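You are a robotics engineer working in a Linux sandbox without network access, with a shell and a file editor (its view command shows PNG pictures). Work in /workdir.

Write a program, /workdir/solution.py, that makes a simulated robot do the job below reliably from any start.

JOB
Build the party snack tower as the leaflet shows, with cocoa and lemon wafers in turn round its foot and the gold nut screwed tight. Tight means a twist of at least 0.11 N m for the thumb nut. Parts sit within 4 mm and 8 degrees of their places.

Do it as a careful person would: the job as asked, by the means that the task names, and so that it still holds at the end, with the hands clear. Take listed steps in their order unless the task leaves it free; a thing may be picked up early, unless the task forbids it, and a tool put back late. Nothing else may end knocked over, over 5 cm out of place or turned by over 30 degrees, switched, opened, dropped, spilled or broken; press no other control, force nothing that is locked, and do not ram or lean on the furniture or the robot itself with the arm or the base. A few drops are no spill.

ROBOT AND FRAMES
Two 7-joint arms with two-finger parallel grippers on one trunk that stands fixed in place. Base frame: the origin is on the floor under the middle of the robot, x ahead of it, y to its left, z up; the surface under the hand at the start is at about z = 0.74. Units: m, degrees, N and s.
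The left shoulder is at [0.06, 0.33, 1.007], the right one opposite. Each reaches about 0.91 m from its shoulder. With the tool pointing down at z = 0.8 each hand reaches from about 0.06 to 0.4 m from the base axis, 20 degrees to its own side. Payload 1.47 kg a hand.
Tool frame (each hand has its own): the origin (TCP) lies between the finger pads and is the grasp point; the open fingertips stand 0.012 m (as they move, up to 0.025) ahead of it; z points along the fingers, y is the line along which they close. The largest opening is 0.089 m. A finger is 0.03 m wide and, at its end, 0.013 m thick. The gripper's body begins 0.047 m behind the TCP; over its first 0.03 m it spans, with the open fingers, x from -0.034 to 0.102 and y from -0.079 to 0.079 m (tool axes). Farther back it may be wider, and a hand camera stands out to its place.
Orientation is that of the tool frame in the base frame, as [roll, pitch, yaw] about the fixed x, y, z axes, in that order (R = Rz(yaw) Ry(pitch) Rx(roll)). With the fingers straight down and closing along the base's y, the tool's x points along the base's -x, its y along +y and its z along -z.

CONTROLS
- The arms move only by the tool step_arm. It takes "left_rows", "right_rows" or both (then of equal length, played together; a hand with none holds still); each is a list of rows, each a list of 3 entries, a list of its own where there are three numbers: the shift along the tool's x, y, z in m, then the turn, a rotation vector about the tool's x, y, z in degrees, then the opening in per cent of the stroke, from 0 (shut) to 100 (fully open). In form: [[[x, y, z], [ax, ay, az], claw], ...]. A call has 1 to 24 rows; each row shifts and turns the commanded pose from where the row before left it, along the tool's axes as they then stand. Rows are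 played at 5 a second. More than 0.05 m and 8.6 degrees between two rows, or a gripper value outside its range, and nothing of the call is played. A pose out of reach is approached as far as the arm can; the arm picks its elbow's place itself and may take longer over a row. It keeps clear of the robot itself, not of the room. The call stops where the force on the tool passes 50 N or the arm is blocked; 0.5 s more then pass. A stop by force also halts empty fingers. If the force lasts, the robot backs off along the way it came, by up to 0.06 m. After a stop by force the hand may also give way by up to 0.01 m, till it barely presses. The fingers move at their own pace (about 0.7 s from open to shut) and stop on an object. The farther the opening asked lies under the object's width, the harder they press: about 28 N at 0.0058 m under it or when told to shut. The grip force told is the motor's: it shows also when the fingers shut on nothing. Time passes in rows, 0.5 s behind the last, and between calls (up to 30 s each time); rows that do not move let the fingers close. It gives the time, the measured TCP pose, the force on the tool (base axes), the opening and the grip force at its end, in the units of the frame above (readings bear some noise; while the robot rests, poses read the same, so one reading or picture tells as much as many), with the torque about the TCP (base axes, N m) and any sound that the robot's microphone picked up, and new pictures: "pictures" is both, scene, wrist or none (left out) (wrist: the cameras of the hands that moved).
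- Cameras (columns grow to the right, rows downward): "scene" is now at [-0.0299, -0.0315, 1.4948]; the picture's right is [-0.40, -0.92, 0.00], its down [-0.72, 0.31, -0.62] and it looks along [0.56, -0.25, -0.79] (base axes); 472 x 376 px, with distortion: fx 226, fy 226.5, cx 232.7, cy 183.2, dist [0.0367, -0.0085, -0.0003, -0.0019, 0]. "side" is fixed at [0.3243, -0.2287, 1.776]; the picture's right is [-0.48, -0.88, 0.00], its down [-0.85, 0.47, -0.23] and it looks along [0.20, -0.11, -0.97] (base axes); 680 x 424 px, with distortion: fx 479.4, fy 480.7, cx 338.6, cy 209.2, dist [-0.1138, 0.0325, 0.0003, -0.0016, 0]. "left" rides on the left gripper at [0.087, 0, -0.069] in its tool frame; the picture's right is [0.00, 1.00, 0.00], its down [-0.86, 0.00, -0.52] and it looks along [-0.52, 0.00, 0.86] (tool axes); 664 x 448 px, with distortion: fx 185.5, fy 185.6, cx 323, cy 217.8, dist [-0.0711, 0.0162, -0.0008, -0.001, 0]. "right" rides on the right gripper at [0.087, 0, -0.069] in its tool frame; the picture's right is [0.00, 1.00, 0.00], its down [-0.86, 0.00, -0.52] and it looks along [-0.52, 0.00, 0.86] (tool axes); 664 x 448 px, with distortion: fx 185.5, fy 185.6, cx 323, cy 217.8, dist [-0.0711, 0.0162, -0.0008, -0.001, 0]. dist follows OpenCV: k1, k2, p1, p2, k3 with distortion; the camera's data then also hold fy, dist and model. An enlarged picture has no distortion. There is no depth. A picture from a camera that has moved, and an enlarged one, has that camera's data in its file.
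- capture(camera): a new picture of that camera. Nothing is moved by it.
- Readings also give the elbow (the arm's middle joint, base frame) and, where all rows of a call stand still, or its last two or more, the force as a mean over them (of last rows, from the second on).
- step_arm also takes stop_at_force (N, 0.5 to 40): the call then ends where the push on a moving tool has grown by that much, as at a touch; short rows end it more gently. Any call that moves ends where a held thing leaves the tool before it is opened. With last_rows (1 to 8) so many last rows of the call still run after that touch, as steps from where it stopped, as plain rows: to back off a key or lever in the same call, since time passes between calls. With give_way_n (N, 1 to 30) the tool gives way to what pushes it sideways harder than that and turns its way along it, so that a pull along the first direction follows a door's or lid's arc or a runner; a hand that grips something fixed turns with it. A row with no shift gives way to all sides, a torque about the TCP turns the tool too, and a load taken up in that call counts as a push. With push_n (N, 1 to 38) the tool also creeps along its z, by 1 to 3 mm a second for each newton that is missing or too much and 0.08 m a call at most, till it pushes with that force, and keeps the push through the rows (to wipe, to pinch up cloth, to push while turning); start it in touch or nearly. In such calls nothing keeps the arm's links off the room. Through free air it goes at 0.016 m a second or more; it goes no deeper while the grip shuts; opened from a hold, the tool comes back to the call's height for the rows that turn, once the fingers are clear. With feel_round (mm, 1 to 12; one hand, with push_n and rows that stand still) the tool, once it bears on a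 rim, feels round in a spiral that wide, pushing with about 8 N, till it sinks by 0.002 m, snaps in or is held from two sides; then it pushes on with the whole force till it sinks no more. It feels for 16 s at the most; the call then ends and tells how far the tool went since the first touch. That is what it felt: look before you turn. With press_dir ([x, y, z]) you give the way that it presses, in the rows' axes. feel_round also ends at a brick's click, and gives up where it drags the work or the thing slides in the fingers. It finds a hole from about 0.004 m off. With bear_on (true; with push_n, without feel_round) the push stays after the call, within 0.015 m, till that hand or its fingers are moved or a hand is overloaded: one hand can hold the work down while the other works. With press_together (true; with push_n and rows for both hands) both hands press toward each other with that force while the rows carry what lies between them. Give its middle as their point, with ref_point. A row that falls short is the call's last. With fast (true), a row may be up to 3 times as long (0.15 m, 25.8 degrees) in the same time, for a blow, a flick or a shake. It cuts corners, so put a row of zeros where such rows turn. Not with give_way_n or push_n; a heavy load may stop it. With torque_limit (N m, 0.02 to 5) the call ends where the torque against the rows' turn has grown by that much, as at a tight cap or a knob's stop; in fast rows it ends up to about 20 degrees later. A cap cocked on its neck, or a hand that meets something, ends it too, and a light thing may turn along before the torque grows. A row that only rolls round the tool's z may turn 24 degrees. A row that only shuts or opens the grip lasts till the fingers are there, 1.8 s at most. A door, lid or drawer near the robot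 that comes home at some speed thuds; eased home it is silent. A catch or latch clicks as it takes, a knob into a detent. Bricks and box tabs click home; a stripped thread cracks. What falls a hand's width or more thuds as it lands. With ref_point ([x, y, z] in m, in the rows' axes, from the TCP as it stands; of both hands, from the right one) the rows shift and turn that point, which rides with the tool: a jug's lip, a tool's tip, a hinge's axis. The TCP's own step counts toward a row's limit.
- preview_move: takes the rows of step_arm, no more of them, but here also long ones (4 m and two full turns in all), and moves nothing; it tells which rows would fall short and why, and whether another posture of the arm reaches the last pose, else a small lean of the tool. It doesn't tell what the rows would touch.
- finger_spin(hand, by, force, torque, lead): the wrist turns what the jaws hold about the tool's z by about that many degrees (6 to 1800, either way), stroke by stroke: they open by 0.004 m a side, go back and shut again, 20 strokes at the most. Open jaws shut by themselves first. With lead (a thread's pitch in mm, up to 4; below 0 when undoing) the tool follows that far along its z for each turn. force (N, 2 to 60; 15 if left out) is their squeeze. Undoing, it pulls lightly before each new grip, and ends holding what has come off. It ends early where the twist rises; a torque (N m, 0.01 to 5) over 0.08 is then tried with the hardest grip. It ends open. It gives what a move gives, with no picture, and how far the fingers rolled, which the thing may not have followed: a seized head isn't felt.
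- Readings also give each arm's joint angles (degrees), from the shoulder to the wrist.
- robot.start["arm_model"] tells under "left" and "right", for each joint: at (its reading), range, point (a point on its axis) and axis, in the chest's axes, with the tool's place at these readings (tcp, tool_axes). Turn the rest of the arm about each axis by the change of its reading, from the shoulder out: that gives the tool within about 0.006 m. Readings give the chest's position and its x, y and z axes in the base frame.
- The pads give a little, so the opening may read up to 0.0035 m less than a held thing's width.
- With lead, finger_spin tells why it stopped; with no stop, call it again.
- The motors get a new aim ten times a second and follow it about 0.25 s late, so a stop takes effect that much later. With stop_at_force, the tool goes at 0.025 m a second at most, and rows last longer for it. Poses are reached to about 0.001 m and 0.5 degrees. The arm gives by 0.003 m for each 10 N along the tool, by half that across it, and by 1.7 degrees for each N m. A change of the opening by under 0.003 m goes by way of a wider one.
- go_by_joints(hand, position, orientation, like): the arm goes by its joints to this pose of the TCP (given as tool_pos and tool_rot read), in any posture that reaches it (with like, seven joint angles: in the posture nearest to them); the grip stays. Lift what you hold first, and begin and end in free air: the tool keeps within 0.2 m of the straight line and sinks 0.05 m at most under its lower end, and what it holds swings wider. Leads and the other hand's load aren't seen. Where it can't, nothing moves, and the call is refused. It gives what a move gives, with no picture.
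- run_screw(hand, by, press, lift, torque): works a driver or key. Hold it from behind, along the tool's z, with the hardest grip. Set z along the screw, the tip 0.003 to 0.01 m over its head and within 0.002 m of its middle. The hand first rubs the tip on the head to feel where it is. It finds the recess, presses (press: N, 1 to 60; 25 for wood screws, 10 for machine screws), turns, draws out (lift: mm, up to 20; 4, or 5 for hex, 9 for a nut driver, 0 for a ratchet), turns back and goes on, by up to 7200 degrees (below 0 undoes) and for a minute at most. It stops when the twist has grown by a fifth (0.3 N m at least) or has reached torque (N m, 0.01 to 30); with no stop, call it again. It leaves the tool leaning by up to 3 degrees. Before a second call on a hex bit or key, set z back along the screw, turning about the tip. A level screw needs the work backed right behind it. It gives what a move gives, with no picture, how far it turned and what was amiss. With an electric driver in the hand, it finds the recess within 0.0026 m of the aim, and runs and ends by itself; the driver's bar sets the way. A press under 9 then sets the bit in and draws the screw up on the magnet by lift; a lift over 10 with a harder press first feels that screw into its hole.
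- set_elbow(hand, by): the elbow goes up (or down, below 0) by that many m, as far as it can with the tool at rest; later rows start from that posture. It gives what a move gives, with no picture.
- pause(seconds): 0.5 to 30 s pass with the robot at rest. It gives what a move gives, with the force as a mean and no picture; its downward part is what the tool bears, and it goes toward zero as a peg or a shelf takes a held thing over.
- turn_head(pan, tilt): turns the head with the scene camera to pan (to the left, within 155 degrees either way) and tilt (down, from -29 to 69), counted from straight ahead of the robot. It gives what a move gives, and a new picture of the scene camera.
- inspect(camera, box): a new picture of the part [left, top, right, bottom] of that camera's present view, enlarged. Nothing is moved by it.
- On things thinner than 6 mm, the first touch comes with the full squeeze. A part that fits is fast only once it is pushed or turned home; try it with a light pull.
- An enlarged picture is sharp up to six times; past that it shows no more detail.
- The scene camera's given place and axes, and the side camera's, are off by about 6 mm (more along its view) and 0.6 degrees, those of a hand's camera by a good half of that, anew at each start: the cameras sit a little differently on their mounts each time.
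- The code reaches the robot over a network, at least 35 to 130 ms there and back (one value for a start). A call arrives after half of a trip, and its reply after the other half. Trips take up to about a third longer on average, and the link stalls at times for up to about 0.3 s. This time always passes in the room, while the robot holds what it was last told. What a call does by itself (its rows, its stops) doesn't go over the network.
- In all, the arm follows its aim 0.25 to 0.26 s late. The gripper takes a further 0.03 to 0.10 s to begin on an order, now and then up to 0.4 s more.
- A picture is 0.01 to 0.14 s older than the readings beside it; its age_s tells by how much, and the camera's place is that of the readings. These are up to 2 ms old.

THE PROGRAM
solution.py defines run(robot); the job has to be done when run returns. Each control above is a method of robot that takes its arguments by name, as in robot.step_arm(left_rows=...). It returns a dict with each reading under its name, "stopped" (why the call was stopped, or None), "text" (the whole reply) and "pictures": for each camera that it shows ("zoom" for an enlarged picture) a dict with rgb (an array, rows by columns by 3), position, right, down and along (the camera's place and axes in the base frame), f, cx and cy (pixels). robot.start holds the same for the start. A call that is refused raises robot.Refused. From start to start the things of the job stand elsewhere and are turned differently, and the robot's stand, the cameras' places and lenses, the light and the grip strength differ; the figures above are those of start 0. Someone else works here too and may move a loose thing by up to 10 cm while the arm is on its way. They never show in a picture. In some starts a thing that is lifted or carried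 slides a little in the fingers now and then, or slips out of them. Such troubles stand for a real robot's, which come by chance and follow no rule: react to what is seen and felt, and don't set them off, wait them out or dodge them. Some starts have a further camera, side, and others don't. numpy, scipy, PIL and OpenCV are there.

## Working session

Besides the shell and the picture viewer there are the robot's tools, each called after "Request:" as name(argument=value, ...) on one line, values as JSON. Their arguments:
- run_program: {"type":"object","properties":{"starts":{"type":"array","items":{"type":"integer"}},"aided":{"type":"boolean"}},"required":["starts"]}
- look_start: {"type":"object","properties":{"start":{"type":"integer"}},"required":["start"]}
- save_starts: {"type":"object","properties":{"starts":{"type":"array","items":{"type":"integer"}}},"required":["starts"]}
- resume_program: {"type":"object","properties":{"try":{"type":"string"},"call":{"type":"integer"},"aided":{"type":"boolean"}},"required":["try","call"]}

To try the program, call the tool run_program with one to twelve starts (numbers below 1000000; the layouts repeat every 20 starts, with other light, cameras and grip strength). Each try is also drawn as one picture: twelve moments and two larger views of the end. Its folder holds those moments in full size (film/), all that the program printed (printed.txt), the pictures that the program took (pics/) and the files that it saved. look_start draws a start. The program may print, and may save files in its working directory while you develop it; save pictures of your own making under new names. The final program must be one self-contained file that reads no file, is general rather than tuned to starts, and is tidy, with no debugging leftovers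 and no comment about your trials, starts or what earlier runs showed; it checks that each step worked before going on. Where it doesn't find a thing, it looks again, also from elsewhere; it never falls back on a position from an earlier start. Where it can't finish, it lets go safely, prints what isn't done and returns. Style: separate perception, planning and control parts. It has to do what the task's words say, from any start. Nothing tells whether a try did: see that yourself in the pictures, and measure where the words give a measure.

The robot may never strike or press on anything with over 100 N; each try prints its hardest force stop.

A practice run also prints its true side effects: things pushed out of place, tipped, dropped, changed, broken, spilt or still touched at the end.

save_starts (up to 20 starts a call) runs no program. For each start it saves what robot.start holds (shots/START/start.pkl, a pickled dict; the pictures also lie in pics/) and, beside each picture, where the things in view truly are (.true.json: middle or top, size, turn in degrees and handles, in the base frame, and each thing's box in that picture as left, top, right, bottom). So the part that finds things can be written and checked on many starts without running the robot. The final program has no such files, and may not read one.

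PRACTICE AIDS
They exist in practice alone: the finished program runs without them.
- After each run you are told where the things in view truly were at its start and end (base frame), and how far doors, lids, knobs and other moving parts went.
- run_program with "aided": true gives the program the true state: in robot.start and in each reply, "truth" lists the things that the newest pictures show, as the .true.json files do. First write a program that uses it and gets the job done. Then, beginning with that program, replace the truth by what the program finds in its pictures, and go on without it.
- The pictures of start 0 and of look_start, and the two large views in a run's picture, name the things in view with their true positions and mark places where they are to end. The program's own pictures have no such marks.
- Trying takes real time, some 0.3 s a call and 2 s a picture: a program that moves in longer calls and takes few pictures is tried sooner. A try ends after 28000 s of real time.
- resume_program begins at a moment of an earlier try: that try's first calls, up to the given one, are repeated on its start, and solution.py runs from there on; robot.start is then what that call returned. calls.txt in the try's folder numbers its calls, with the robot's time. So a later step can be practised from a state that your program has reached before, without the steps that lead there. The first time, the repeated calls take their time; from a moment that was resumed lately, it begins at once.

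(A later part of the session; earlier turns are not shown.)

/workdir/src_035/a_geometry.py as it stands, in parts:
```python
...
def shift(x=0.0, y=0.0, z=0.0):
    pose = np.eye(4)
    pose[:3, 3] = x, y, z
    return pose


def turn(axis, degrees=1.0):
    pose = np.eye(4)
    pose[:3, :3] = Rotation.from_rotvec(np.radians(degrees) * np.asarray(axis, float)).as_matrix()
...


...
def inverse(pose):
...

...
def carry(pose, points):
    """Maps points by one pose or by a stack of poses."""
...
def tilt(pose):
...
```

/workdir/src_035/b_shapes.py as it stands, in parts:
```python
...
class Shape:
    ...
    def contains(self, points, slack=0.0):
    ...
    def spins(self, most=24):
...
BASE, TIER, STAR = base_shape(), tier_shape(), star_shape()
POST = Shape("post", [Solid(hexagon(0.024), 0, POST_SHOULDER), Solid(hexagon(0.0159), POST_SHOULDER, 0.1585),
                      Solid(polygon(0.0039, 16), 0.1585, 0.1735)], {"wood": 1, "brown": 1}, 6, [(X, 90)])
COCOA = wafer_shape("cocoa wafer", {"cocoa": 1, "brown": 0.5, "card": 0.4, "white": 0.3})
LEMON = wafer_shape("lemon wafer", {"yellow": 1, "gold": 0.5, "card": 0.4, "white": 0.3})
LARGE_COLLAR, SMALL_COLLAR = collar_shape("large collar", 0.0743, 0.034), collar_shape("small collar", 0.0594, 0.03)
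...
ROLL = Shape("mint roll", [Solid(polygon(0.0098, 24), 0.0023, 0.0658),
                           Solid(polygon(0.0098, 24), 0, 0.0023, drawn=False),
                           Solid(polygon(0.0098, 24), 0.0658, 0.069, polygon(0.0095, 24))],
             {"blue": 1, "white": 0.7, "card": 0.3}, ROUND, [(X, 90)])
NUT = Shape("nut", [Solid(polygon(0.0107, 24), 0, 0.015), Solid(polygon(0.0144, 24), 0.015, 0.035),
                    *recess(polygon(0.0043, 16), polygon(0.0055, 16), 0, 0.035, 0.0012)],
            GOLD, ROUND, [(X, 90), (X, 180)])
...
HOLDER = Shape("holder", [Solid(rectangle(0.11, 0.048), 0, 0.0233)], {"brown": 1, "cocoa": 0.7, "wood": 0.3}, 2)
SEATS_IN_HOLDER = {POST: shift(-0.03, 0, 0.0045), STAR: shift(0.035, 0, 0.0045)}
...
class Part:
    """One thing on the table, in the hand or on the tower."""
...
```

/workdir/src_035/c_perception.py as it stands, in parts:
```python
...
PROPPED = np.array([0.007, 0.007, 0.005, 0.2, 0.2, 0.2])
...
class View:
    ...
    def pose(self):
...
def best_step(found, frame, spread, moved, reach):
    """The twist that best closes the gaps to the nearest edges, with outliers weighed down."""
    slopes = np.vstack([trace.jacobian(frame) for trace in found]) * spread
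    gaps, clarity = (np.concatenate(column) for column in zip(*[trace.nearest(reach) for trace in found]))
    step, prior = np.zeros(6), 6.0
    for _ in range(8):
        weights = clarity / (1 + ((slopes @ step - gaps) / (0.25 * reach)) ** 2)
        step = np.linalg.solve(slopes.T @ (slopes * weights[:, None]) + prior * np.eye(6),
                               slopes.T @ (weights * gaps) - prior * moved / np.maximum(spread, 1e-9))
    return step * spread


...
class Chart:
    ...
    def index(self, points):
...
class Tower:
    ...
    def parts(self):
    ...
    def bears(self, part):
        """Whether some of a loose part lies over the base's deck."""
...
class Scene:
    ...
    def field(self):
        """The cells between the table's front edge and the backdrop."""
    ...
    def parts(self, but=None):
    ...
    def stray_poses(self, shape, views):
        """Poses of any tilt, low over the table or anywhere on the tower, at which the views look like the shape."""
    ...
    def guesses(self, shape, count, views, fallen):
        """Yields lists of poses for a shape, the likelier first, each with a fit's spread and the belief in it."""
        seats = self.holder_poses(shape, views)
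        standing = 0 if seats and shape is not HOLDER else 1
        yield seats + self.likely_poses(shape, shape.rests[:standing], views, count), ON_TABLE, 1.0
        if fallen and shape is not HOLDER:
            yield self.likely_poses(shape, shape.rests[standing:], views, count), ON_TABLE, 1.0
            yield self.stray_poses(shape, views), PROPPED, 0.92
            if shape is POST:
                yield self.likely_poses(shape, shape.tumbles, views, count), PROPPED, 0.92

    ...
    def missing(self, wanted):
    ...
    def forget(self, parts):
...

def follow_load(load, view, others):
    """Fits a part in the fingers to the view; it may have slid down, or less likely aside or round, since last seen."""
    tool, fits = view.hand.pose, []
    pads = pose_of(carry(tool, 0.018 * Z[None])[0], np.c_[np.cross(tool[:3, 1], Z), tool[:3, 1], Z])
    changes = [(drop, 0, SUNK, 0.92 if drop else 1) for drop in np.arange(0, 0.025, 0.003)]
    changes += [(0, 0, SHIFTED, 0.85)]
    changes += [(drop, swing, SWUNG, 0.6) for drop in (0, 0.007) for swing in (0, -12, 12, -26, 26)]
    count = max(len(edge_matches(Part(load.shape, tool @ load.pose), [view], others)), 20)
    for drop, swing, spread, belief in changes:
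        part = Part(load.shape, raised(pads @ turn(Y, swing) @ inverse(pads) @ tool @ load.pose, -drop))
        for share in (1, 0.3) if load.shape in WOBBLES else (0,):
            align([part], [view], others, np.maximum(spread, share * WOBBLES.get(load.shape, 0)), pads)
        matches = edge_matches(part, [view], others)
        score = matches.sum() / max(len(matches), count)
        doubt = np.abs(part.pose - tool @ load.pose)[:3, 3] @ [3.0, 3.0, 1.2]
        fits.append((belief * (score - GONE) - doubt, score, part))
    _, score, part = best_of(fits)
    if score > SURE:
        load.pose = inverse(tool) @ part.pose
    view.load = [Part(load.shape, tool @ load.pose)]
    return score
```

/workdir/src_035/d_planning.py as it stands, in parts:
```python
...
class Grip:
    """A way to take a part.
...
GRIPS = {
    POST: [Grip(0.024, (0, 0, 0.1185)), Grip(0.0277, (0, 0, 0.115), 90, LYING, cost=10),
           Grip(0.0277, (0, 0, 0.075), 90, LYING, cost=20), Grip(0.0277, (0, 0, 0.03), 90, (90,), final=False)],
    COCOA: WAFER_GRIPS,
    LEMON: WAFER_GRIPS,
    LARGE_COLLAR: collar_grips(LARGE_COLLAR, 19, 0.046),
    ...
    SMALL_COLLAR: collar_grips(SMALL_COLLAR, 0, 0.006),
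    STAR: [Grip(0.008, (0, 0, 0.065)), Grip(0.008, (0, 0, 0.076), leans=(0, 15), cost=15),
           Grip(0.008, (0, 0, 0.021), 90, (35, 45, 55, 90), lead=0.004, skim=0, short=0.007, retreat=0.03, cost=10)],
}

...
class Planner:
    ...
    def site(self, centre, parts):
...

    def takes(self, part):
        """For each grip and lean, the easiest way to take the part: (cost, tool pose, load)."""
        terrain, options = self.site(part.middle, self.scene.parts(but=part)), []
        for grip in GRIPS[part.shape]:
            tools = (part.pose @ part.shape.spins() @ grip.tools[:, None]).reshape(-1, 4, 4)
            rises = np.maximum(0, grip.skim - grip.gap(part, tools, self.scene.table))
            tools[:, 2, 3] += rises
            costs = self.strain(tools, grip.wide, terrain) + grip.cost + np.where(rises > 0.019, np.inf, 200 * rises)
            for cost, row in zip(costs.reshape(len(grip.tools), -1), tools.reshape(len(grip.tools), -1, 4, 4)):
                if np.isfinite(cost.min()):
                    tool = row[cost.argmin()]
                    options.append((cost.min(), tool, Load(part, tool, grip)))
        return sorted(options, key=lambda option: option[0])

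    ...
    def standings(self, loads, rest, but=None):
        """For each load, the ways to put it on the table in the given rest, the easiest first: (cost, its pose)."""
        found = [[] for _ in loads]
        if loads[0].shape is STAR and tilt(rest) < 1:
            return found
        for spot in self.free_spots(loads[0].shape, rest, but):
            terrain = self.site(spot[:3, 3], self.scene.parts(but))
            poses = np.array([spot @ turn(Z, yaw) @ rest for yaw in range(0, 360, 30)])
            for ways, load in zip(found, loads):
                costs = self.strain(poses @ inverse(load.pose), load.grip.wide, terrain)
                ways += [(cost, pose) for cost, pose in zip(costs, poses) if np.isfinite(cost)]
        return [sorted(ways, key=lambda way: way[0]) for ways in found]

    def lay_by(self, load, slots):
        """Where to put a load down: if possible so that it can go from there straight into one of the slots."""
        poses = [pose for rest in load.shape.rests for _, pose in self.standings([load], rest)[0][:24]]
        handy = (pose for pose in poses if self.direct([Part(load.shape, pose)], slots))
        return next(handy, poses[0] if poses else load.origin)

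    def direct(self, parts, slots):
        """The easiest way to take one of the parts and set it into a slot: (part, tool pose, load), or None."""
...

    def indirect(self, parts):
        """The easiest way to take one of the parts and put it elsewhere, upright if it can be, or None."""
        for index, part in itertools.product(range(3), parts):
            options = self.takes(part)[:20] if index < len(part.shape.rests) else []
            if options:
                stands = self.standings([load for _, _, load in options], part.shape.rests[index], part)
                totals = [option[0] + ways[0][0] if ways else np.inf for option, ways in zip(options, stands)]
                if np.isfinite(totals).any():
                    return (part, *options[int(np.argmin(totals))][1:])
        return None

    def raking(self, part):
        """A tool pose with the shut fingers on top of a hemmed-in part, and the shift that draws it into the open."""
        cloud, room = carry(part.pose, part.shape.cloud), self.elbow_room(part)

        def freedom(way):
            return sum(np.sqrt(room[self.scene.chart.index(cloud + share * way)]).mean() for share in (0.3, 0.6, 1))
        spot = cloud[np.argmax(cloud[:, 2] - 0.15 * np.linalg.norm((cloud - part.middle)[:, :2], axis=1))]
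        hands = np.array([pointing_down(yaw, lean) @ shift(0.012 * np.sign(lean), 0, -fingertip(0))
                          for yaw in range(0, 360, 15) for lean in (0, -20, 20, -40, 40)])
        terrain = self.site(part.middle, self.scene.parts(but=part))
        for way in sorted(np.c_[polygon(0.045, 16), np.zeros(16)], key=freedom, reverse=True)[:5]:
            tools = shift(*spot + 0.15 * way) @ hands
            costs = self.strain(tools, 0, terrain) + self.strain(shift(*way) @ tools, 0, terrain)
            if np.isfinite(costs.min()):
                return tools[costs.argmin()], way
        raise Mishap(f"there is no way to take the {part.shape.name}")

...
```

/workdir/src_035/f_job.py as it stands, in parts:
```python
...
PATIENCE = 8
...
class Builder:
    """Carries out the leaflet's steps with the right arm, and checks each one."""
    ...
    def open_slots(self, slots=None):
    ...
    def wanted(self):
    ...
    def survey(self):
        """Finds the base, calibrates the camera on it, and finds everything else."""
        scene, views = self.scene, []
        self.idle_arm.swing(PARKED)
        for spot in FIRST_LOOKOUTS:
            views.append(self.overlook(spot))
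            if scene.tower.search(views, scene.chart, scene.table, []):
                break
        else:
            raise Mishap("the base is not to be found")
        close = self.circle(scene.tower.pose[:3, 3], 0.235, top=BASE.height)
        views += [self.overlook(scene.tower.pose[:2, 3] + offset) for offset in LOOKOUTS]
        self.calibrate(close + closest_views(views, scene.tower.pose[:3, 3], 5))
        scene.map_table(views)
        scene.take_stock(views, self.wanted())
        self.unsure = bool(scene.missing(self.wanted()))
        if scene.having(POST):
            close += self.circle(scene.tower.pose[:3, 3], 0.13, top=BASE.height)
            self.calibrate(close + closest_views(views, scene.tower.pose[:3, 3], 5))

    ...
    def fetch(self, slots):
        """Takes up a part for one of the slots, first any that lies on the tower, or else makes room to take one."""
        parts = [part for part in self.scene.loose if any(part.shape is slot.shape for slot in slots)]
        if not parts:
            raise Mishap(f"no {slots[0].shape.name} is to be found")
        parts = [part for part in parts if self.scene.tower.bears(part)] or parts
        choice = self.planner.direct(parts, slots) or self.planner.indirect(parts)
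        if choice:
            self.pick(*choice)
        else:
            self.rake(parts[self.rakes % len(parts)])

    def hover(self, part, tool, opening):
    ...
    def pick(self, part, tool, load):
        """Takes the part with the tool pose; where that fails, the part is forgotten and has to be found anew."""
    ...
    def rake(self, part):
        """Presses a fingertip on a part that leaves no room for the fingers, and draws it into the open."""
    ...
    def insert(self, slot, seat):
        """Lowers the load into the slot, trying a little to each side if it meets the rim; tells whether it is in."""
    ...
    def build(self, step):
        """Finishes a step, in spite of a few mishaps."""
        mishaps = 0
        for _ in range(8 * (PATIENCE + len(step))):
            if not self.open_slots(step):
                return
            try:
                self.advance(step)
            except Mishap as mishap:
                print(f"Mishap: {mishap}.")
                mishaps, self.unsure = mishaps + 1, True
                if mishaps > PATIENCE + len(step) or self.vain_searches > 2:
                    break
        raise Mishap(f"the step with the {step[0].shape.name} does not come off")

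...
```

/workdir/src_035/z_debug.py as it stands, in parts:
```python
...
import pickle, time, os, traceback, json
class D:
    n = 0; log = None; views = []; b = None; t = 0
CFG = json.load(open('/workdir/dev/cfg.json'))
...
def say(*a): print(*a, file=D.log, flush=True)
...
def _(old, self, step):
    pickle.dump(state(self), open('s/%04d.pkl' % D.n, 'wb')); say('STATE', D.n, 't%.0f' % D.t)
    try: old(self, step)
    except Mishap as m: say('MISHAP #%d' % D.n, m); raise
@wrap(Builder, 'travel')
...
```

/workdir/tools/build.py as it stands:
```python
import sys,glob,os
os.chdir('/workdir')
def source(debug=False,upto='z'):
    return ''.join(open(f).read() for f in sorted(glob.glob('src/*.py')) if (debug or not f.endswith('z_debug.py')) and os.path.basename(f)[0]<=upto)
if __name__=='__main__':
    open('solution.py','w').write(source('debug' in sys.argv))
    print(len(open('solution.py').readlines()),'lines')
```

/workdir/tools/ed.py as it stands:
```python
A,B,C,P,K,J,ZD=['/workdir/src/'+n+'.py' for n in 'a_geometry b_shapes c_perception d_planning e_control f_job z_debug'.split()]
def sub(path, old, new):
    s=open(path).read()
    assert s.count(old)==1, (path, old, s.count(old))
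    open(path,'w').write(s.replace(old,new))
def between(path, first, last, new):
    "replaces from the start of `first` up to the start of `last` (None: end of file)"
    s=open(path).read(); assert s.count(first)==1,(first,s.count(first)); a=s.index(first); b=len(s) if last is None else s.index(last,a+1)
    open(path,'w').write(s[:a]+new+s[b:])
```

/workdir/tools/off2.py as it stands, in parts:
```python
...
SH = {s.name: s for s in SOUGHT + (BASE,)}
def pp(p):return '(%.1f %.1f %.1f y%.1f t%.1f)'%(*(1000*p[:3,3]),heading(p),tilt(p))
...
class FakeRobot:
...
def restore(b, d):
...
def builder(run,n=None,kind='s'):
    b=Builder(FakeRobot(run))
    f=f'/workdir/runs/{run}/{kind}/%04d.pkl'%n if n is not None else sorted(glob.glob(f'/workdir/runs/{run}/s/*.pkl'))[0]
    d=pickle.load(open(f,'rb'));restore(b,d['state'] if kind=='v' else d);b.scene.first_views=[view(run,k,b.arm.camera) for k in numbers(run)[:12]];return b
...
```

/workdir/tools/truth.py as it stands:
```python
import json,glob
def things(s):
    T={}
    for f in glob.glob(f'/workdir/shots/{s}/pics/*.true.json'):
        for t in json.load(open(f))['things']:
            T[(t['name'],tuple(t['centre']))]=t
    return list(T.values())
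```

View /workdir/view/a.png

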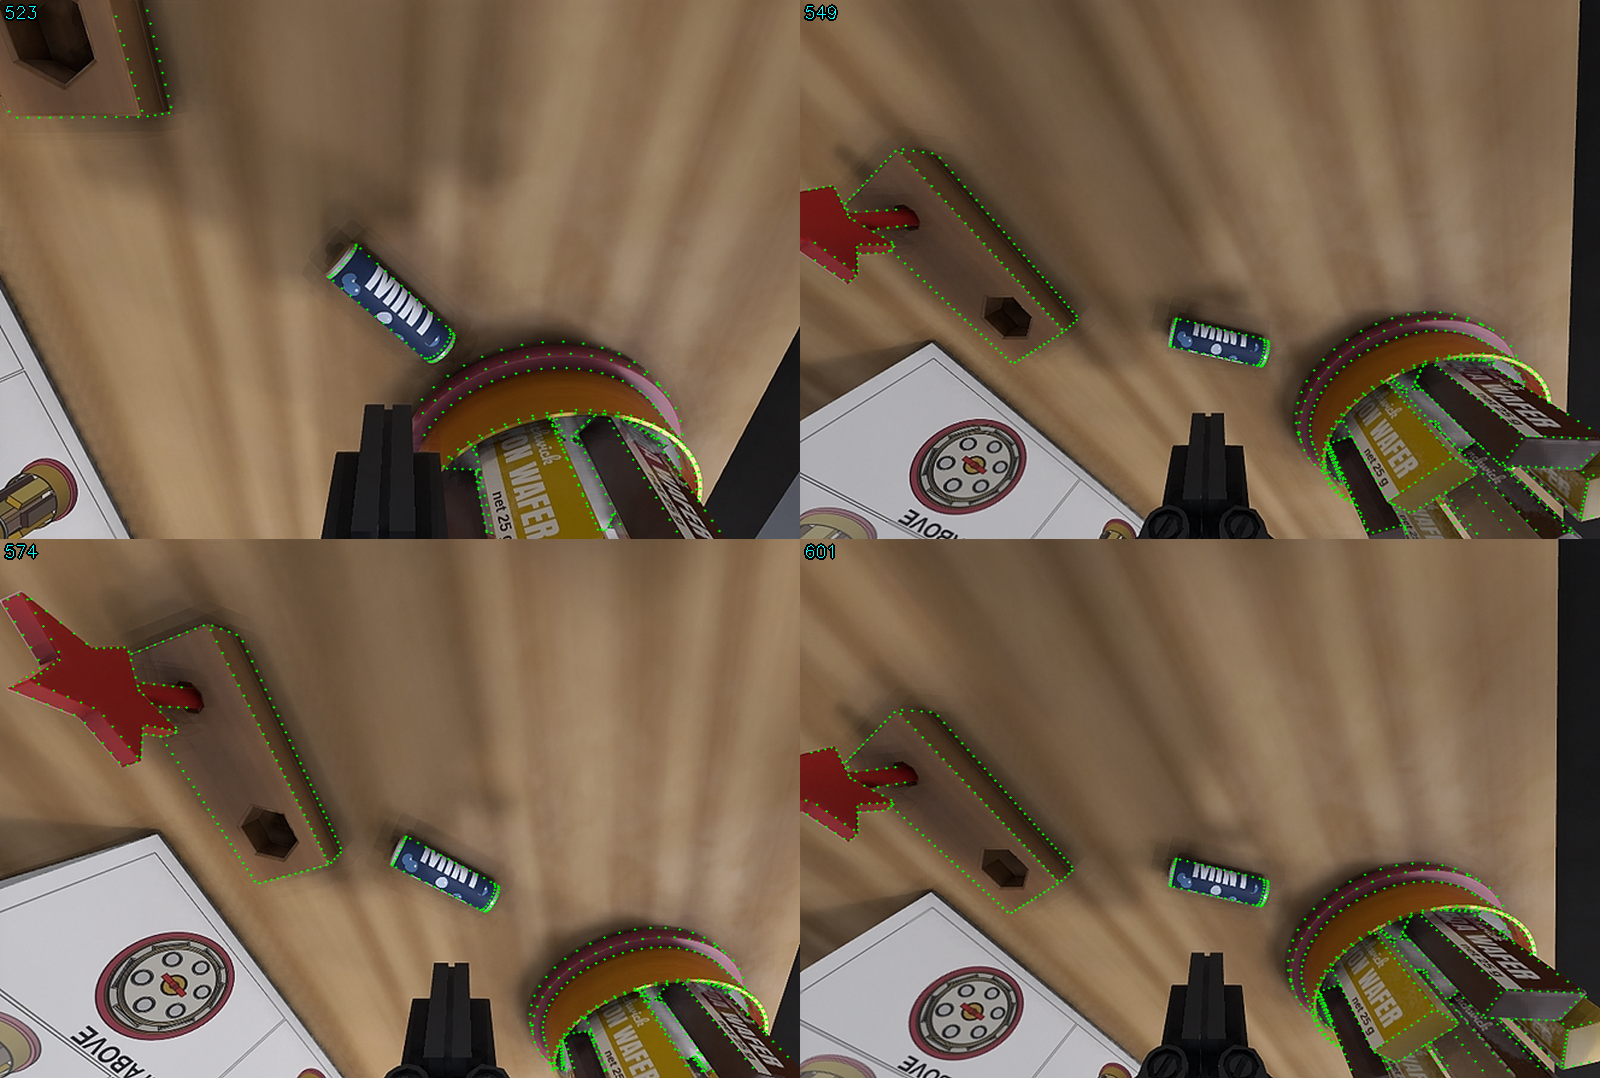

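```bash
cd /workdir; cat > /tmp/e.py <<'EOF'
from ed import *
sub(P, '''            poses = np.array([spot @ turn(Z, yaw) @ rest for yaw in range(0, 360, 30)])
            for ways, load in zip(found, loads):
''', '''            yaws = np.array([spot @ turn(Z, yaw) for yaw in range(0, 360, 30)])
            for ways, load in zip(found, loads):
                spun = rest @ load.shape.spins()
                poses = yaws @ spun[np.argmax(tilt(spun @ inverse(load.pose)))]
''')
sub(J, 'range(8 * (PATIENCE + len(step)))', 'range(5 * (PATIENCE + len(step)))')
EOF
cd tools; PYTHONPATH=. python3 /tmp/e.py
cat > t63.py <<'EOF'
from off2 import *
# t63.py SEED SECONDS [names]: random fallen poses in real scenes; follows the planner's choices to the end
rng=np.random.default_rng(int(sys.argv[1])); end=time.time()+float(sys.argv[2]); names=sys.argv[3:]
runs=[os.path.basename(r) for r in glob.glob('/workdir/runs/035_start*') if not r.endswith('76')]
pool=[s for s in (POST,COCOA,LEMON,ROLL,ROLL,NUT,STAR,LARGE_COLLAR,SMALL_COLLAR,TIER) if not names or s.name[:3] in names]
B={}
while time.time()<end:
    run=rng.choice(runs); shape=pool[rng.integers(len(pool))]
    if run not in B:
        b=Builder(FakeRobot(run)); B[run]=(b,[pickle.load(open(f,'rb')) for f in sorted(glob.glob(f'/workdir/runs/{run}/s/*.pkl'))])
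    b,states=B[run]; c=[d for d in states if d['load'] and d['load'][0]==shape.name]
    d=c[rng.integers(len(c))]; restore(b,d); s=b.scene; origin=b.arm.load.origin; b.arm.load=None
    slots=[x for x in b.open_slots() if x.shape is shape]
    k=rng.integers(len(shape.rests)) if rng.uniform()<0.2 or len(shape.rests)==1 else rng.integers(1,len(shape.rests))
    if shape is STAR and k==0: continue
    rest=shape.rests[k]
    if shape in (COCOA,LEMON,ROLL) and k and rng.uniform()<0.5: rest=rest@shape.flip
    sp=shape.spins(); rest=rest@sp[rng.integers(len(sp))]
    xy=origin[:2,3]+rng.uniform(0,1)*(s.tower.pose[:2,3]-origin[:2,3])+rng.normal(0,0.07,2)
    part=Part(shape,shift(*xy,s.table)@turn(Z,rng.uniform(0,360))@rest)
    pts=carry(part.pose,shape.cloud)
    if not s.field[s.chart.index(pts)].all() or any(o.shape.contains(carry(inverse(o.pose),pts[::3]),0.0005).any() for o in s.parts()) or s.tower.bears(part): continue
    s.loose.append(part); first=pp(part.pose); path=[]; t=time.process_time()
    for _ in range(6):
        if b.planner.direct([part],slots): path.append('OK'); break
        ch=b.planner.indirect([part])
        if ch:
            s.forget([part]); load=ch[2]
            part=Part(shape,b.planner.lay_by(load,slots)); s.loose.append(part); path.append('lay%d'%round(tilt(part.pose)))
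        else:
            try: tool,way=b.planner.raking(part)
            except Mishap: path.append('NOWAY'); break
            part.pose=shift(*way*0.8)@part.pose; path.append('rake')
    print(shape.name[:5],k,' '.join(path),'' if path[-1]=='OK' else 'FAIL %s %d %s r%.0f'%(run,d['n'],first,1000*np.linalg.norm(xy-s.tower.pose[:2,3])),flush=True)
    if path[-1]!='OK': pickle.dump((run,d['n'],shape.name,shift(*xy,s.table)@inverse(shift(*xy,s.table))@part.pose),open('/tmp/fail_%s_%d.pkl'%(shape.name[:3],rng.integers(1e6)),'wb'))
EOF
export OMP_NUM_THREADS=1; (python3 t63.py 1 240 > /tmp/a.txt 2>&1 &) ; python3 t63.py 2 240 > /tmp/b.txt 2>&1; sleep 8; cat /tmp/a.txt /tmp/b.txt | sort | uniq -c | cut -c1-150; for s in 73 79 78; do grep -E "MISHAP|FOUND" ../runs/035_start$s/log.txt | cut -c1-100;  grep -B14 -m1 "not between" ../runs/035_start$s/log.txt | grep PICK | cut -c1-80; done
```

```text
      4 cocoa 0 OK 
      2 cocoa 1 OK 
      2 cocoa 1 lay90 OK 
      1 cocoa 1 rake rake rake rake rake rake FAIL 035_start72 215 (455.6 -366.1 748.3 y177.2 t90.0) r176
      3 cocoa 2 lay0 OK 
      6 cocoa 2 lay90 lay0 OK 
      1 cocoa 2 rake rake rake rake lay90 lay0 FAIL 035_start75 168 (370.3 -313.9 758.7 y-131.5 t90.0) r199
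      1 cocoa 2 rake rake rake rake rake rake FAIL 035_start81 209 (311.9 -67.6 758.5 y126.8 t90.0) r120
     10 large 0 OK 
      2 lemon 0 OK 
      3 lemon 1 OK 
      3 lemon 1 lay90 OK 
      1 lemon 1 rake rake rake rake rake rake FAIL 035_start74 80 (505.1 -376.0 748.4 y-155.4 t90.0) r210
      1 lemon 1 rake rake rake rake rake rake FAIL 035_start80 215 (784.9 -591.0 748.3 y-37.8 t90.0) r464
      4 lemon 2 lay0 OK 
      3 lemon 2 lay90 lay0 OK 
      1 lemon 2 lay90 lay90 lay90 lay90 lay90 lay90 FAIL 035_start80 165 (523.5 -605.3 758.3 y110.8 t90.0) r400
      3 lemon 2 rake lay90 lay0 OK 
      1 lemon 2 rake rake rake rake rake rake FAIL 035_start75 81 (434.7 -405.7 758.7 y-122.2 t90.0) r306
      1 lemon 2 rake rake rake rake rake rake FAIL 035_start78 85 (383.7 -408.4 760.0 y-34.4 t90.0) r180
      1 lemon 2 rake rake rake rake rake rake FAIL 035_start82 107 (425.3 -405.3 758.9 y-66.3 t90.0) r307
     14 mint  0 OK 
     46 mint  1 OK 
     13 mint  1 lay90 OK 
      3 mint  1 rake OK 
      3 mint  1 rake lay90 OK 
      1 nut 0 OK 
      1 nut 0 lay0 OK 
      5 nut 1 lay0 OK 
      5 nut 1 lay90 lay0 OK 
      6 nut 1 rake lay0 OK 
      3 nut 1 rake lay90 lay0 OK 
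      6 nut 2 lay180 lay90 lay0 OK 
     13 nut 2 lay90 lay0 OK 
      1 nut 2 rake lay90 lay0 OK 
      1 post 0 OK 
      3 post 1 OK 
      2 post 1 lay90 OK 
      1 post 1 rake lay90 OK 
     32 small 0 OK 
      1 star 1 OK 
      9 star 1 lay90 OK 
      7 star 2 OK 
      2 star 2 lay75 OK 
      5 star 3 lay75 OK 
      2 star 3 rake rake lay75 OK 
      2 star 3 rake rake rake lay75 OK 
      1 star 3 rake rake rake rake rake rake FAIL 035_start73 593 (412.5 -339.9 808.3 y92.7 t144.0) r188
      1 star 3 rake rake rake rake rake rake FAIL 035_start77 527 (510.8 -376.0 808.7 y125.8 t144.0) r165
      1 star 3 rake rake rake rake rake rake FAIL 035_start77 527 (688.2 -490.9 808.7 y137.0 t144.0) r372
      1 star 3 rake rake rake rake rake rake FAIL 035_start78 569 (457.1 -488.7 809.8 y160.9 t144.0) r290
      1 star 3 rake rake rake rake rake rake FAIL 035_start79 586 (597.4 -383.5 807.7 y160.9 t144.0) r265
      1 star 3 rake rake rake rake rake rake FAIL 035_start80 531 (580.0 -454.8 808.1 y165.3 t144.0) r245
     17 upper 0 OK 
MISHAP #293 the upper tier was not between the fingers
FOUND upper tier (622.1 -246.6 800.5 y70.8 t103.3)61 2
FOUND upper tier (475.8 -202.4 738.9 y33.1 t0.0)53 5
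MISHAP #474 the mint roll has slipped out of the fingers
MISHAP #475 the arm stopped on its way: stopped (right hand): the held thing left the tool; the comm
FOUND mint roll (586.9 -393.2 738.9 y-0.3 t0.0)74 2
PICK upper tier (499.0 -258.4 739.0 y31.6 t0.0) tool (499.0 -258.4 782.4 y-148.4
MISHAP #281 the upper tier has slipped out of the fingers
MISHAP #282 the arm stopped on its way: stopped (right hand): the held thing left the tool; the comm
FOUND upper tier (645.4 -265.3 738.3 y28.5 t0.0)60 2
MISHAP #325 the nut was not between the fingers
FOUND nut (636.9 -142.5 738.3 y-0.4 t0.0)75 2
PICK nut (582.5 -155.4 738.8 y0.2 t0.0) tool (582.5 -155.4 780.6 y-134.8 t180.0)
MISHAP #366 things have been moved
FOUND mint roll (496.2 -428.4 740.4 y0.6 t0.0)78 2
```

```bash
cd /workdir; cat > /tmp/e.py <<'EOF'
from ed import *
sub(P, '''    def takes(self, part):
        """For each grip and lean, the easiest way to take the part: (cost, tool pose, load)."""
        terrain, options = self.site(part.middle, self.scene.parts(but=part)), []
''', '''    def takes(self, part, cleared=()):
        """For each grip and lean, the easiest way to take the part: (cost, tool pose, load)."""
        others = [other for other in self.scene.parts(but=part) if other not in cleared]
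        terrain, options = self.site(part.middle, others), []
''')
sub(P, '''        """Where to put a load down: if possible so that it can go from there straight into one of the slots."""
        poses = [pose for rest in load.shape.rests for _, pose in self.standings([load], rest)[0][:24]]
        handy = (pose for pose in poses if self.direct([Part(load.shape, pose)], slots))
        return next(handy, poses[0] if poses else load.origin)
''', '''        """Where to put a load down: if possible so that it can go on into one of the slots, or be stood up."""
        laid = [Part(load.shape, pose) for rest in load.shape.rests for _, pose in self.standings([load], rest)[0][:24]]
        handy = itertools.chain((part for part in laid if self.direct([part], slots)),
                                (part for part in laid if self.indirect([part], upright=True)), laid)
        return next((part.pose for part in handy), load.origin)
''')
sub(P, '''    def indirect(self, parts):
        """The easiest way to take one of the parts and put it elsewhere, upright if it can be, or None."""
        for index, part in itertools.product(range(3), parts):
''', '''    def indirect(self, parts, upright=False):
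        """The easiest way to take one of the parts and put it elsewhere, upright if it can or must be, or None."""
        for index, part in itertools.product(range(1 if upright else 3), parts):
''')
sub(P, '''    def raking(self, part):''', '''    def clearing(self, part):
        """The easiest way to stand a neighbour of a hemmed-in part elsewhere if that makes room, or None."""
        def gap(other):
            first, second = (carry(one.pose, one.shape.core)[:, :2] for one in (part, other))
            return np.linalg.norm(first[:, None] - second, axis=-1).min()
        near = sorted((other for other in self.scene.loose if other is not part and gap(other) < 0.07
                       and other.shape not in (HOLDER, *SEATS_IN_HOLDER)), key=gap)
        return self.indirect(near, upright=True) if self.takes(part, near) else None

    def raking(self, part):''')
sub(P, '''Grip(0.008, (0, 0, 0.076), leans=(0, 15), cost=15),
''', '''Grip(0.008, (0, 0, 0.076), leans=(0, 15), cost=15),
           Grip(0.008, (0, 0, 0.062), leans=(105, 120, 135), final=False),
''')
sub(J, '''        choice = self.planner.direct(parts, slots) or self.planner.indirect(parts)
        if choice:
            self.pick(*choice)
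        else:
            self.rake(parts[self.rakes % len(parts)])
''', '''        planner, hemmed_in = self.planner, parts[self.rakes % len(parts)]
        choice = planner.direct(parts, slots) or planner.indirect(parts) or planner.clearing(hemmed_in)
        if choice:
            self.pick(*choice)
        else:
            self.rake(hemmed_in)
''')
sub(C, '''            yield self.stray_poses(shape, views), PROPPED, 0.92
''', '''            if len(views) > 2:
                yield self.stray_poses(shape, views), PROPPED, 0.92
''')
sub(ZD, '''say('STATE', D.n, 't%.0f' % D.t)
''', '''say('STATE', D.n, 't%.0f' % D.t)
    if time.time() - T0 > CFG.get('limit', 1e9): raise RuntimeError('wall-clock limit')
''')
sub(ZD, "class D:\n", "T0 = time.time()\nclass D:\n")
sub('/workdir/tools/t63.py', '''        else:
            try: tool''', '''        elif (ch:=b.planner.clearing(part)):
            s.forget([ch[0]]); s.loose.append(Part(ch[0].shape,b.planner.lay_by(ch[2],[x for x in b.open_slots() if x.shape is ch[0].shape]))); path.append('clear:%s%d'%(ch[0].shape.name[:3],tilt(s.loose[-1].pose)))
        else:
            try: tool''')
sub('/workdir/tools/t63.py','range(6)','range(8)')
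sub('/workdir/tools/t63.py',"if shape is STAR and k==0: continue","if k==0: continue")
EOF
cd tools; PYTHONPATH=. python3 /tmp/e.py; rm -f /tmp/fail_*
export OMP_NUM_THREADS=1; (python3 t63.py 1 200 coc lem > /tmp/a.txt 2>&1 &) ; python3 t63.py 2 200 sta pos min nut > /tmp/b.txt 2>&1; sleep 8; cat /tmp/a.txt /tmp/b.txt | sort | uniq -c | cut -c1-170
```

```text
      2 cocoa 1 OK 
      1 cocoa 1 clear:coc0 OK 
      1 cocoa 1 lay0 OK 
      2 cocoa 1 lay90 OK 
      1 cocoa 1 rake rake lay90 OK 
      1 cocoa 2 clear:coc0 clear:min0 clear:min0 lay90 lay0 OK 
      1 cocoa 2 clear:coc0 lay0 OK 
      1 cocoa 2 clear:min0 lay90 lay0 OK 
      2 cocoa 2 lay0 OK 
      7 cocoa 2 lay90 lay0 OK 
      1 cocoa 2 rake clear:min0 lay90 lay0 OK 
      1 cocoa 2 rake lay90 lay0 OK 
      4 lemon 1 OK 
      5 lemon 1 lay90 OK 
      1 lemon 1 rake OK 
      1 lemon 2 clear:coc0 lay0 OK 
      3 lemon 2 lay0 OK 
     12 lemon 2 lay90 lay0 OK 
     28 mint  1 OK 
      1 mint  1 clear:min0 OK 
     13 mint  1 lay90 OK 
      1 nut 1 clear:min0 lay90 lay0 OK 
      5 nut 1 lay0 OK 
      6 nut 1 lay90 lay0 OK 
      1 nut 2 lay180 lay90 lay0 OK 
      6 nut 2 lay90 lay0 OK 
      1 post 1 OK 
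      1 post 1 lay90 OK 
      3 star 1 OK 
      2 star 1 lay90 OK 
      1 star 1 rake rake rake rake rake rake rake rake FAIL 035_start75 558 (368.3 -252.1 742.9 y-52.6 t90.0) r129
      6 star 2 OK 
      1 star 2 lay75 OK 
      1 star 2 rake lay75 OK 
      5 star 3 lay75 OK 
      2 star 3 rake lay75 OK 
```

```bash
cd /workdir/tools; export OMP_NUM_THREADS=1
cat > /tmp/t.py <<'EOF'
import sys; sys.path.insert(0,'/workdir/tools')
from off2 import *
for f in glob.glob('/tmp/fail_*'):
    run,n,name,pose=pickle.load(open(f,'rb')); b=builder(run,n); b.arm.load=None; s=b.scene; p=Part(SH[name],pose); s.loose.append(p)
    print(run,pp(pose),pp(s.tower.pose),[(q.shape.name,pp(q.pose)) for q in s.loose])
    slots=[x for x in b.open_slots() if x.shape is p.shape]
    for i in range(3):
        print(pp(p.pose),[(int(c),GRIPS[p.shape].index(l.grip),int(180-tilt(tl))) for c,tl,l in b.planner.takes(p)]); t,w=b.planner.raking(p); p.pose=shift(*0.8*w)@p.pose
    im=np.uint8(s.bare)*120; im[s.chart.index(carry(p.pose,p.shape.cloud))]=255
    for q in s.parts(p): im[s.chart.index(carry(q.pose,q.shape.cloud))]=190
    cv2.imwrite('/workdir/view/a.png',cv2.resize(im[::-1,::-1],None,fx=2,fy=2,interpolation=0))
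EOF
python3 /tmp/t.py
```

```text
035_start75 (437.5 -238.4 742.9 y-52.6 t90.0) (326.6 -149.1 739.2 y3.9 t0.0) [('holder', '(539.9 -414.0 739.1 y-89.9 t0.0)'), ('star', '(437.5 -238.4 742.9 y-52.6 t90.0)')]
(437.5 -238.4 742.9 y-52.6 t90.0) []
(404.3 -252.1 742.9 y-52.6 t90.0) []
(437.5 -238.4 742.9 y-52.6 t90.0) []
```

View /workdir/view/a.png

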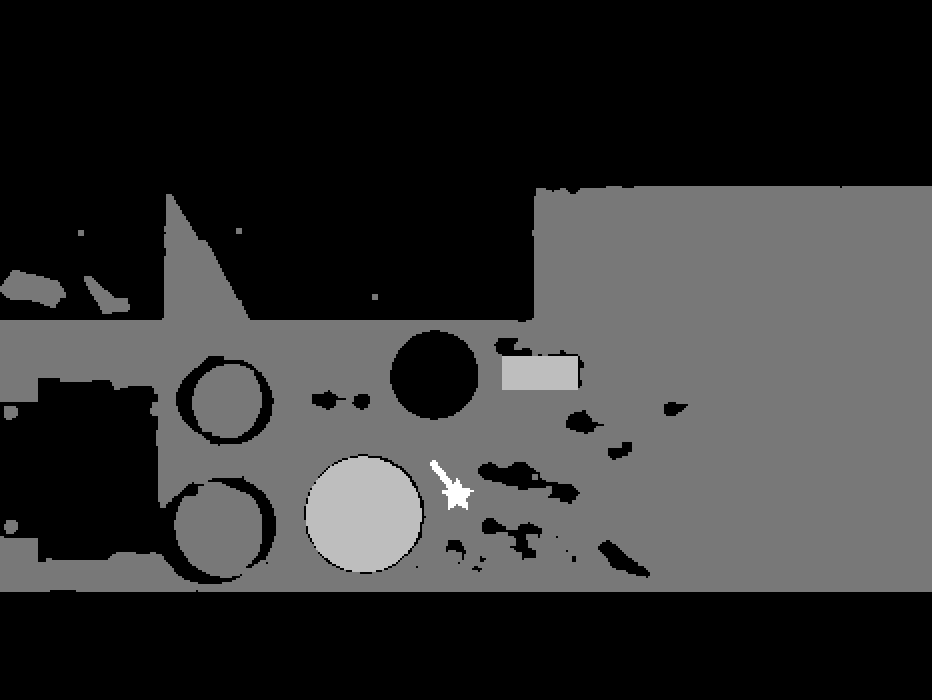

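```bash
cd /workdir; cat > /tmp/e.py <<'EOF'
from ed import *
sub(C, '''

def follow_load(''', '''
    def map_footprints(self):
        """Counts the patches that the known parts make on the table as bare wood, as they are once these are gone."""
        patches = cv2.connectedComponents(np.uint8(~self.bare))[1]
        small = np.bincount(patches.ravel()) * self.chart.cell ** 2 < 0.03
        for part in self.parts():
            under = np.unique(patches[self.chart.index(carry(part.pose, part.shape.cloud))])
            self.bare |= np.isin(patches, under[small[under]])


def follow_load(''')
sub(J, '''        self.unsure = bool(scene.missing(self.wanted()))
''', '''        scene.map_footprints()
        self.unsure = bool(scene.missing(self.wanted()))
''')
sub('/workdir/tools/t63.py', '''    b,states=B[run]; c=''', '''        restore(b,B[run][1][0]); b.scene.map_footprints()
        for d in B[run][1]: d['bare']=np.packbits(b.scene.bare)
    b,states=B[run]; c=''')
EOF
cd tools; PYTHONPATH=. python3 /tmp/e.py
export OMP_NUM_THREADS=1; sed -i 's/b.arm.load=None; s=b.scene; p=/b.arm.load=None; s=b.scene; b0=builder(run); b0.scene.map_footprints(); s.bare=b0.scene.bare; p=/; s/; t,w=b.planner.raking(p)/; t,w=b.planner.raking(p)/' /tmp/t.py; python3 /tmp/t.py;  rm -f /tmp/fail_*; (python3 t63.py 1 200 coc lem > /tmp/a.txt 2>&1 &) ; python3 t63.py 2 200 sta pos min nut > /tmp/b.txt 2>&1; sleep 8; cat /tmp/a.txt /tmp/b.txt | sort | uniq -c | cut -c1-170
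```

```text
035_start75 (437.5 -238.4 742.9 y-52.6 t90.0) (326.6 -149.1 739.2 y3.9 t0.0) [('holder', '(539.9 -414.0 739.1 y-89.9 t0.0)'), ('star', '(437.5 -238.4 742.9 y-52.6 t90.0)')]
(437.5 -238.4 742.9 y-52.6 t90.0) []
(451.3 -271.6 742.9 y-52.6 t90.0) [(13, 3, 0), (13, 3, 0), (21, 3, 35), (21, 3, 35)]
(437.5 -304.9 742.9 y-52.6 t90.0) [(12, 3, 0), (12, 3, 0), (19, 3, 35), (19, 3, 35), (23, 3, 44), (25, 3, 54)]
      3 cocoa 1 OK 
      1 cocoa 1 clear:coc0 OK 
      2 cocoa 1 clear:min0 lay90 OK 
      1 cocoa 1 lay0 OK 
      3 cocoa 1 lay90 OK 
      1 cocoa 1 rake lay90 OK 
      1 cocoa 2 clear:coc0 clear:min0 clear:min0 lay90 lay0 OK 
      1 cocoa 2 clear:coc0 lay0 OK 
      1 cocoa 2 clear:min0 lay90 lay0 OK 
      2 cocoa 2 lay0 OK 
      8 cocoa 2 lay90 lay0 OK 
      1 cocoa 2 rake clear:min0 lay90 lay0 OK 
      1 cocoa 2 rake lay90 lay0 OK 
      5 lemon 1 OK 
      5 lemon 1 lay90 OK 
      2 lemon 1 rake OK 
      1 lemon 1 rake rake lay90 OK 
      1 lemon 2 clear:coc0 lay0 OK 
      1 lemon 2 clear:coc0 lay90 lay0 OK 
      3 lemon 2 lay0 OK 
     17 lemon 2 lay90 lay0 OK 
     33 mint  1 OK 
      1 mint  1 clear:min0 OK 
     18 mint  1 lay90 OK 
      1 nut 1 clear:min0 lay90 lay0 OK 
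      3 nut 1 lay0 OK 
      9 nut 1 lay90 lay0 OK 
      1 nut 2 lay180 lay90 lay0 OK 
      7 nut 2 lay90 lay0 OK 
      1 post 1 OK 
      2 post 1 lay90 OK 
      3 star 1 OK 
      2 star 1 lay90 OK 
      1 star 1 rake lay90 OK 
     12 star 2 OK 
      1 star 2 lay75 OK 
      1 star 2 rake OK 
      7 star 3 lay75 OK 
      3 star 3 rake lay75 OK 
      1 star 3 rake rake lay75 OK 
```

View /workdir/view/a.png

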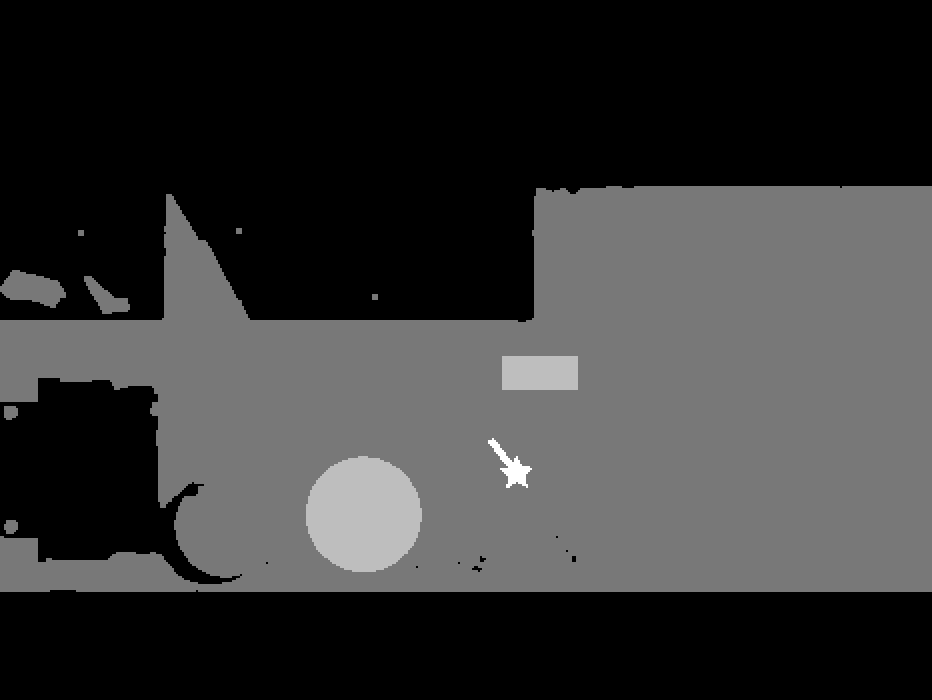

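```bash
cd /workdir; echo '{"quick":1,"limit":3200,"pool":["post","large collar","upper tier","nut","small collar","star","cocoa wafer","lemon wafer"],"count":2,"always":{"mint roll":1,"lemon wafer":1}}' > dev/cfg.json; python3 tools/build.py; awk 'length>120' solution.py; cp solution.py dev/solution_036.py; rm -rf src_036; cp -r src src_036; python3 tools/build.py debug
```

```text
2059 lines
2233 lines
```

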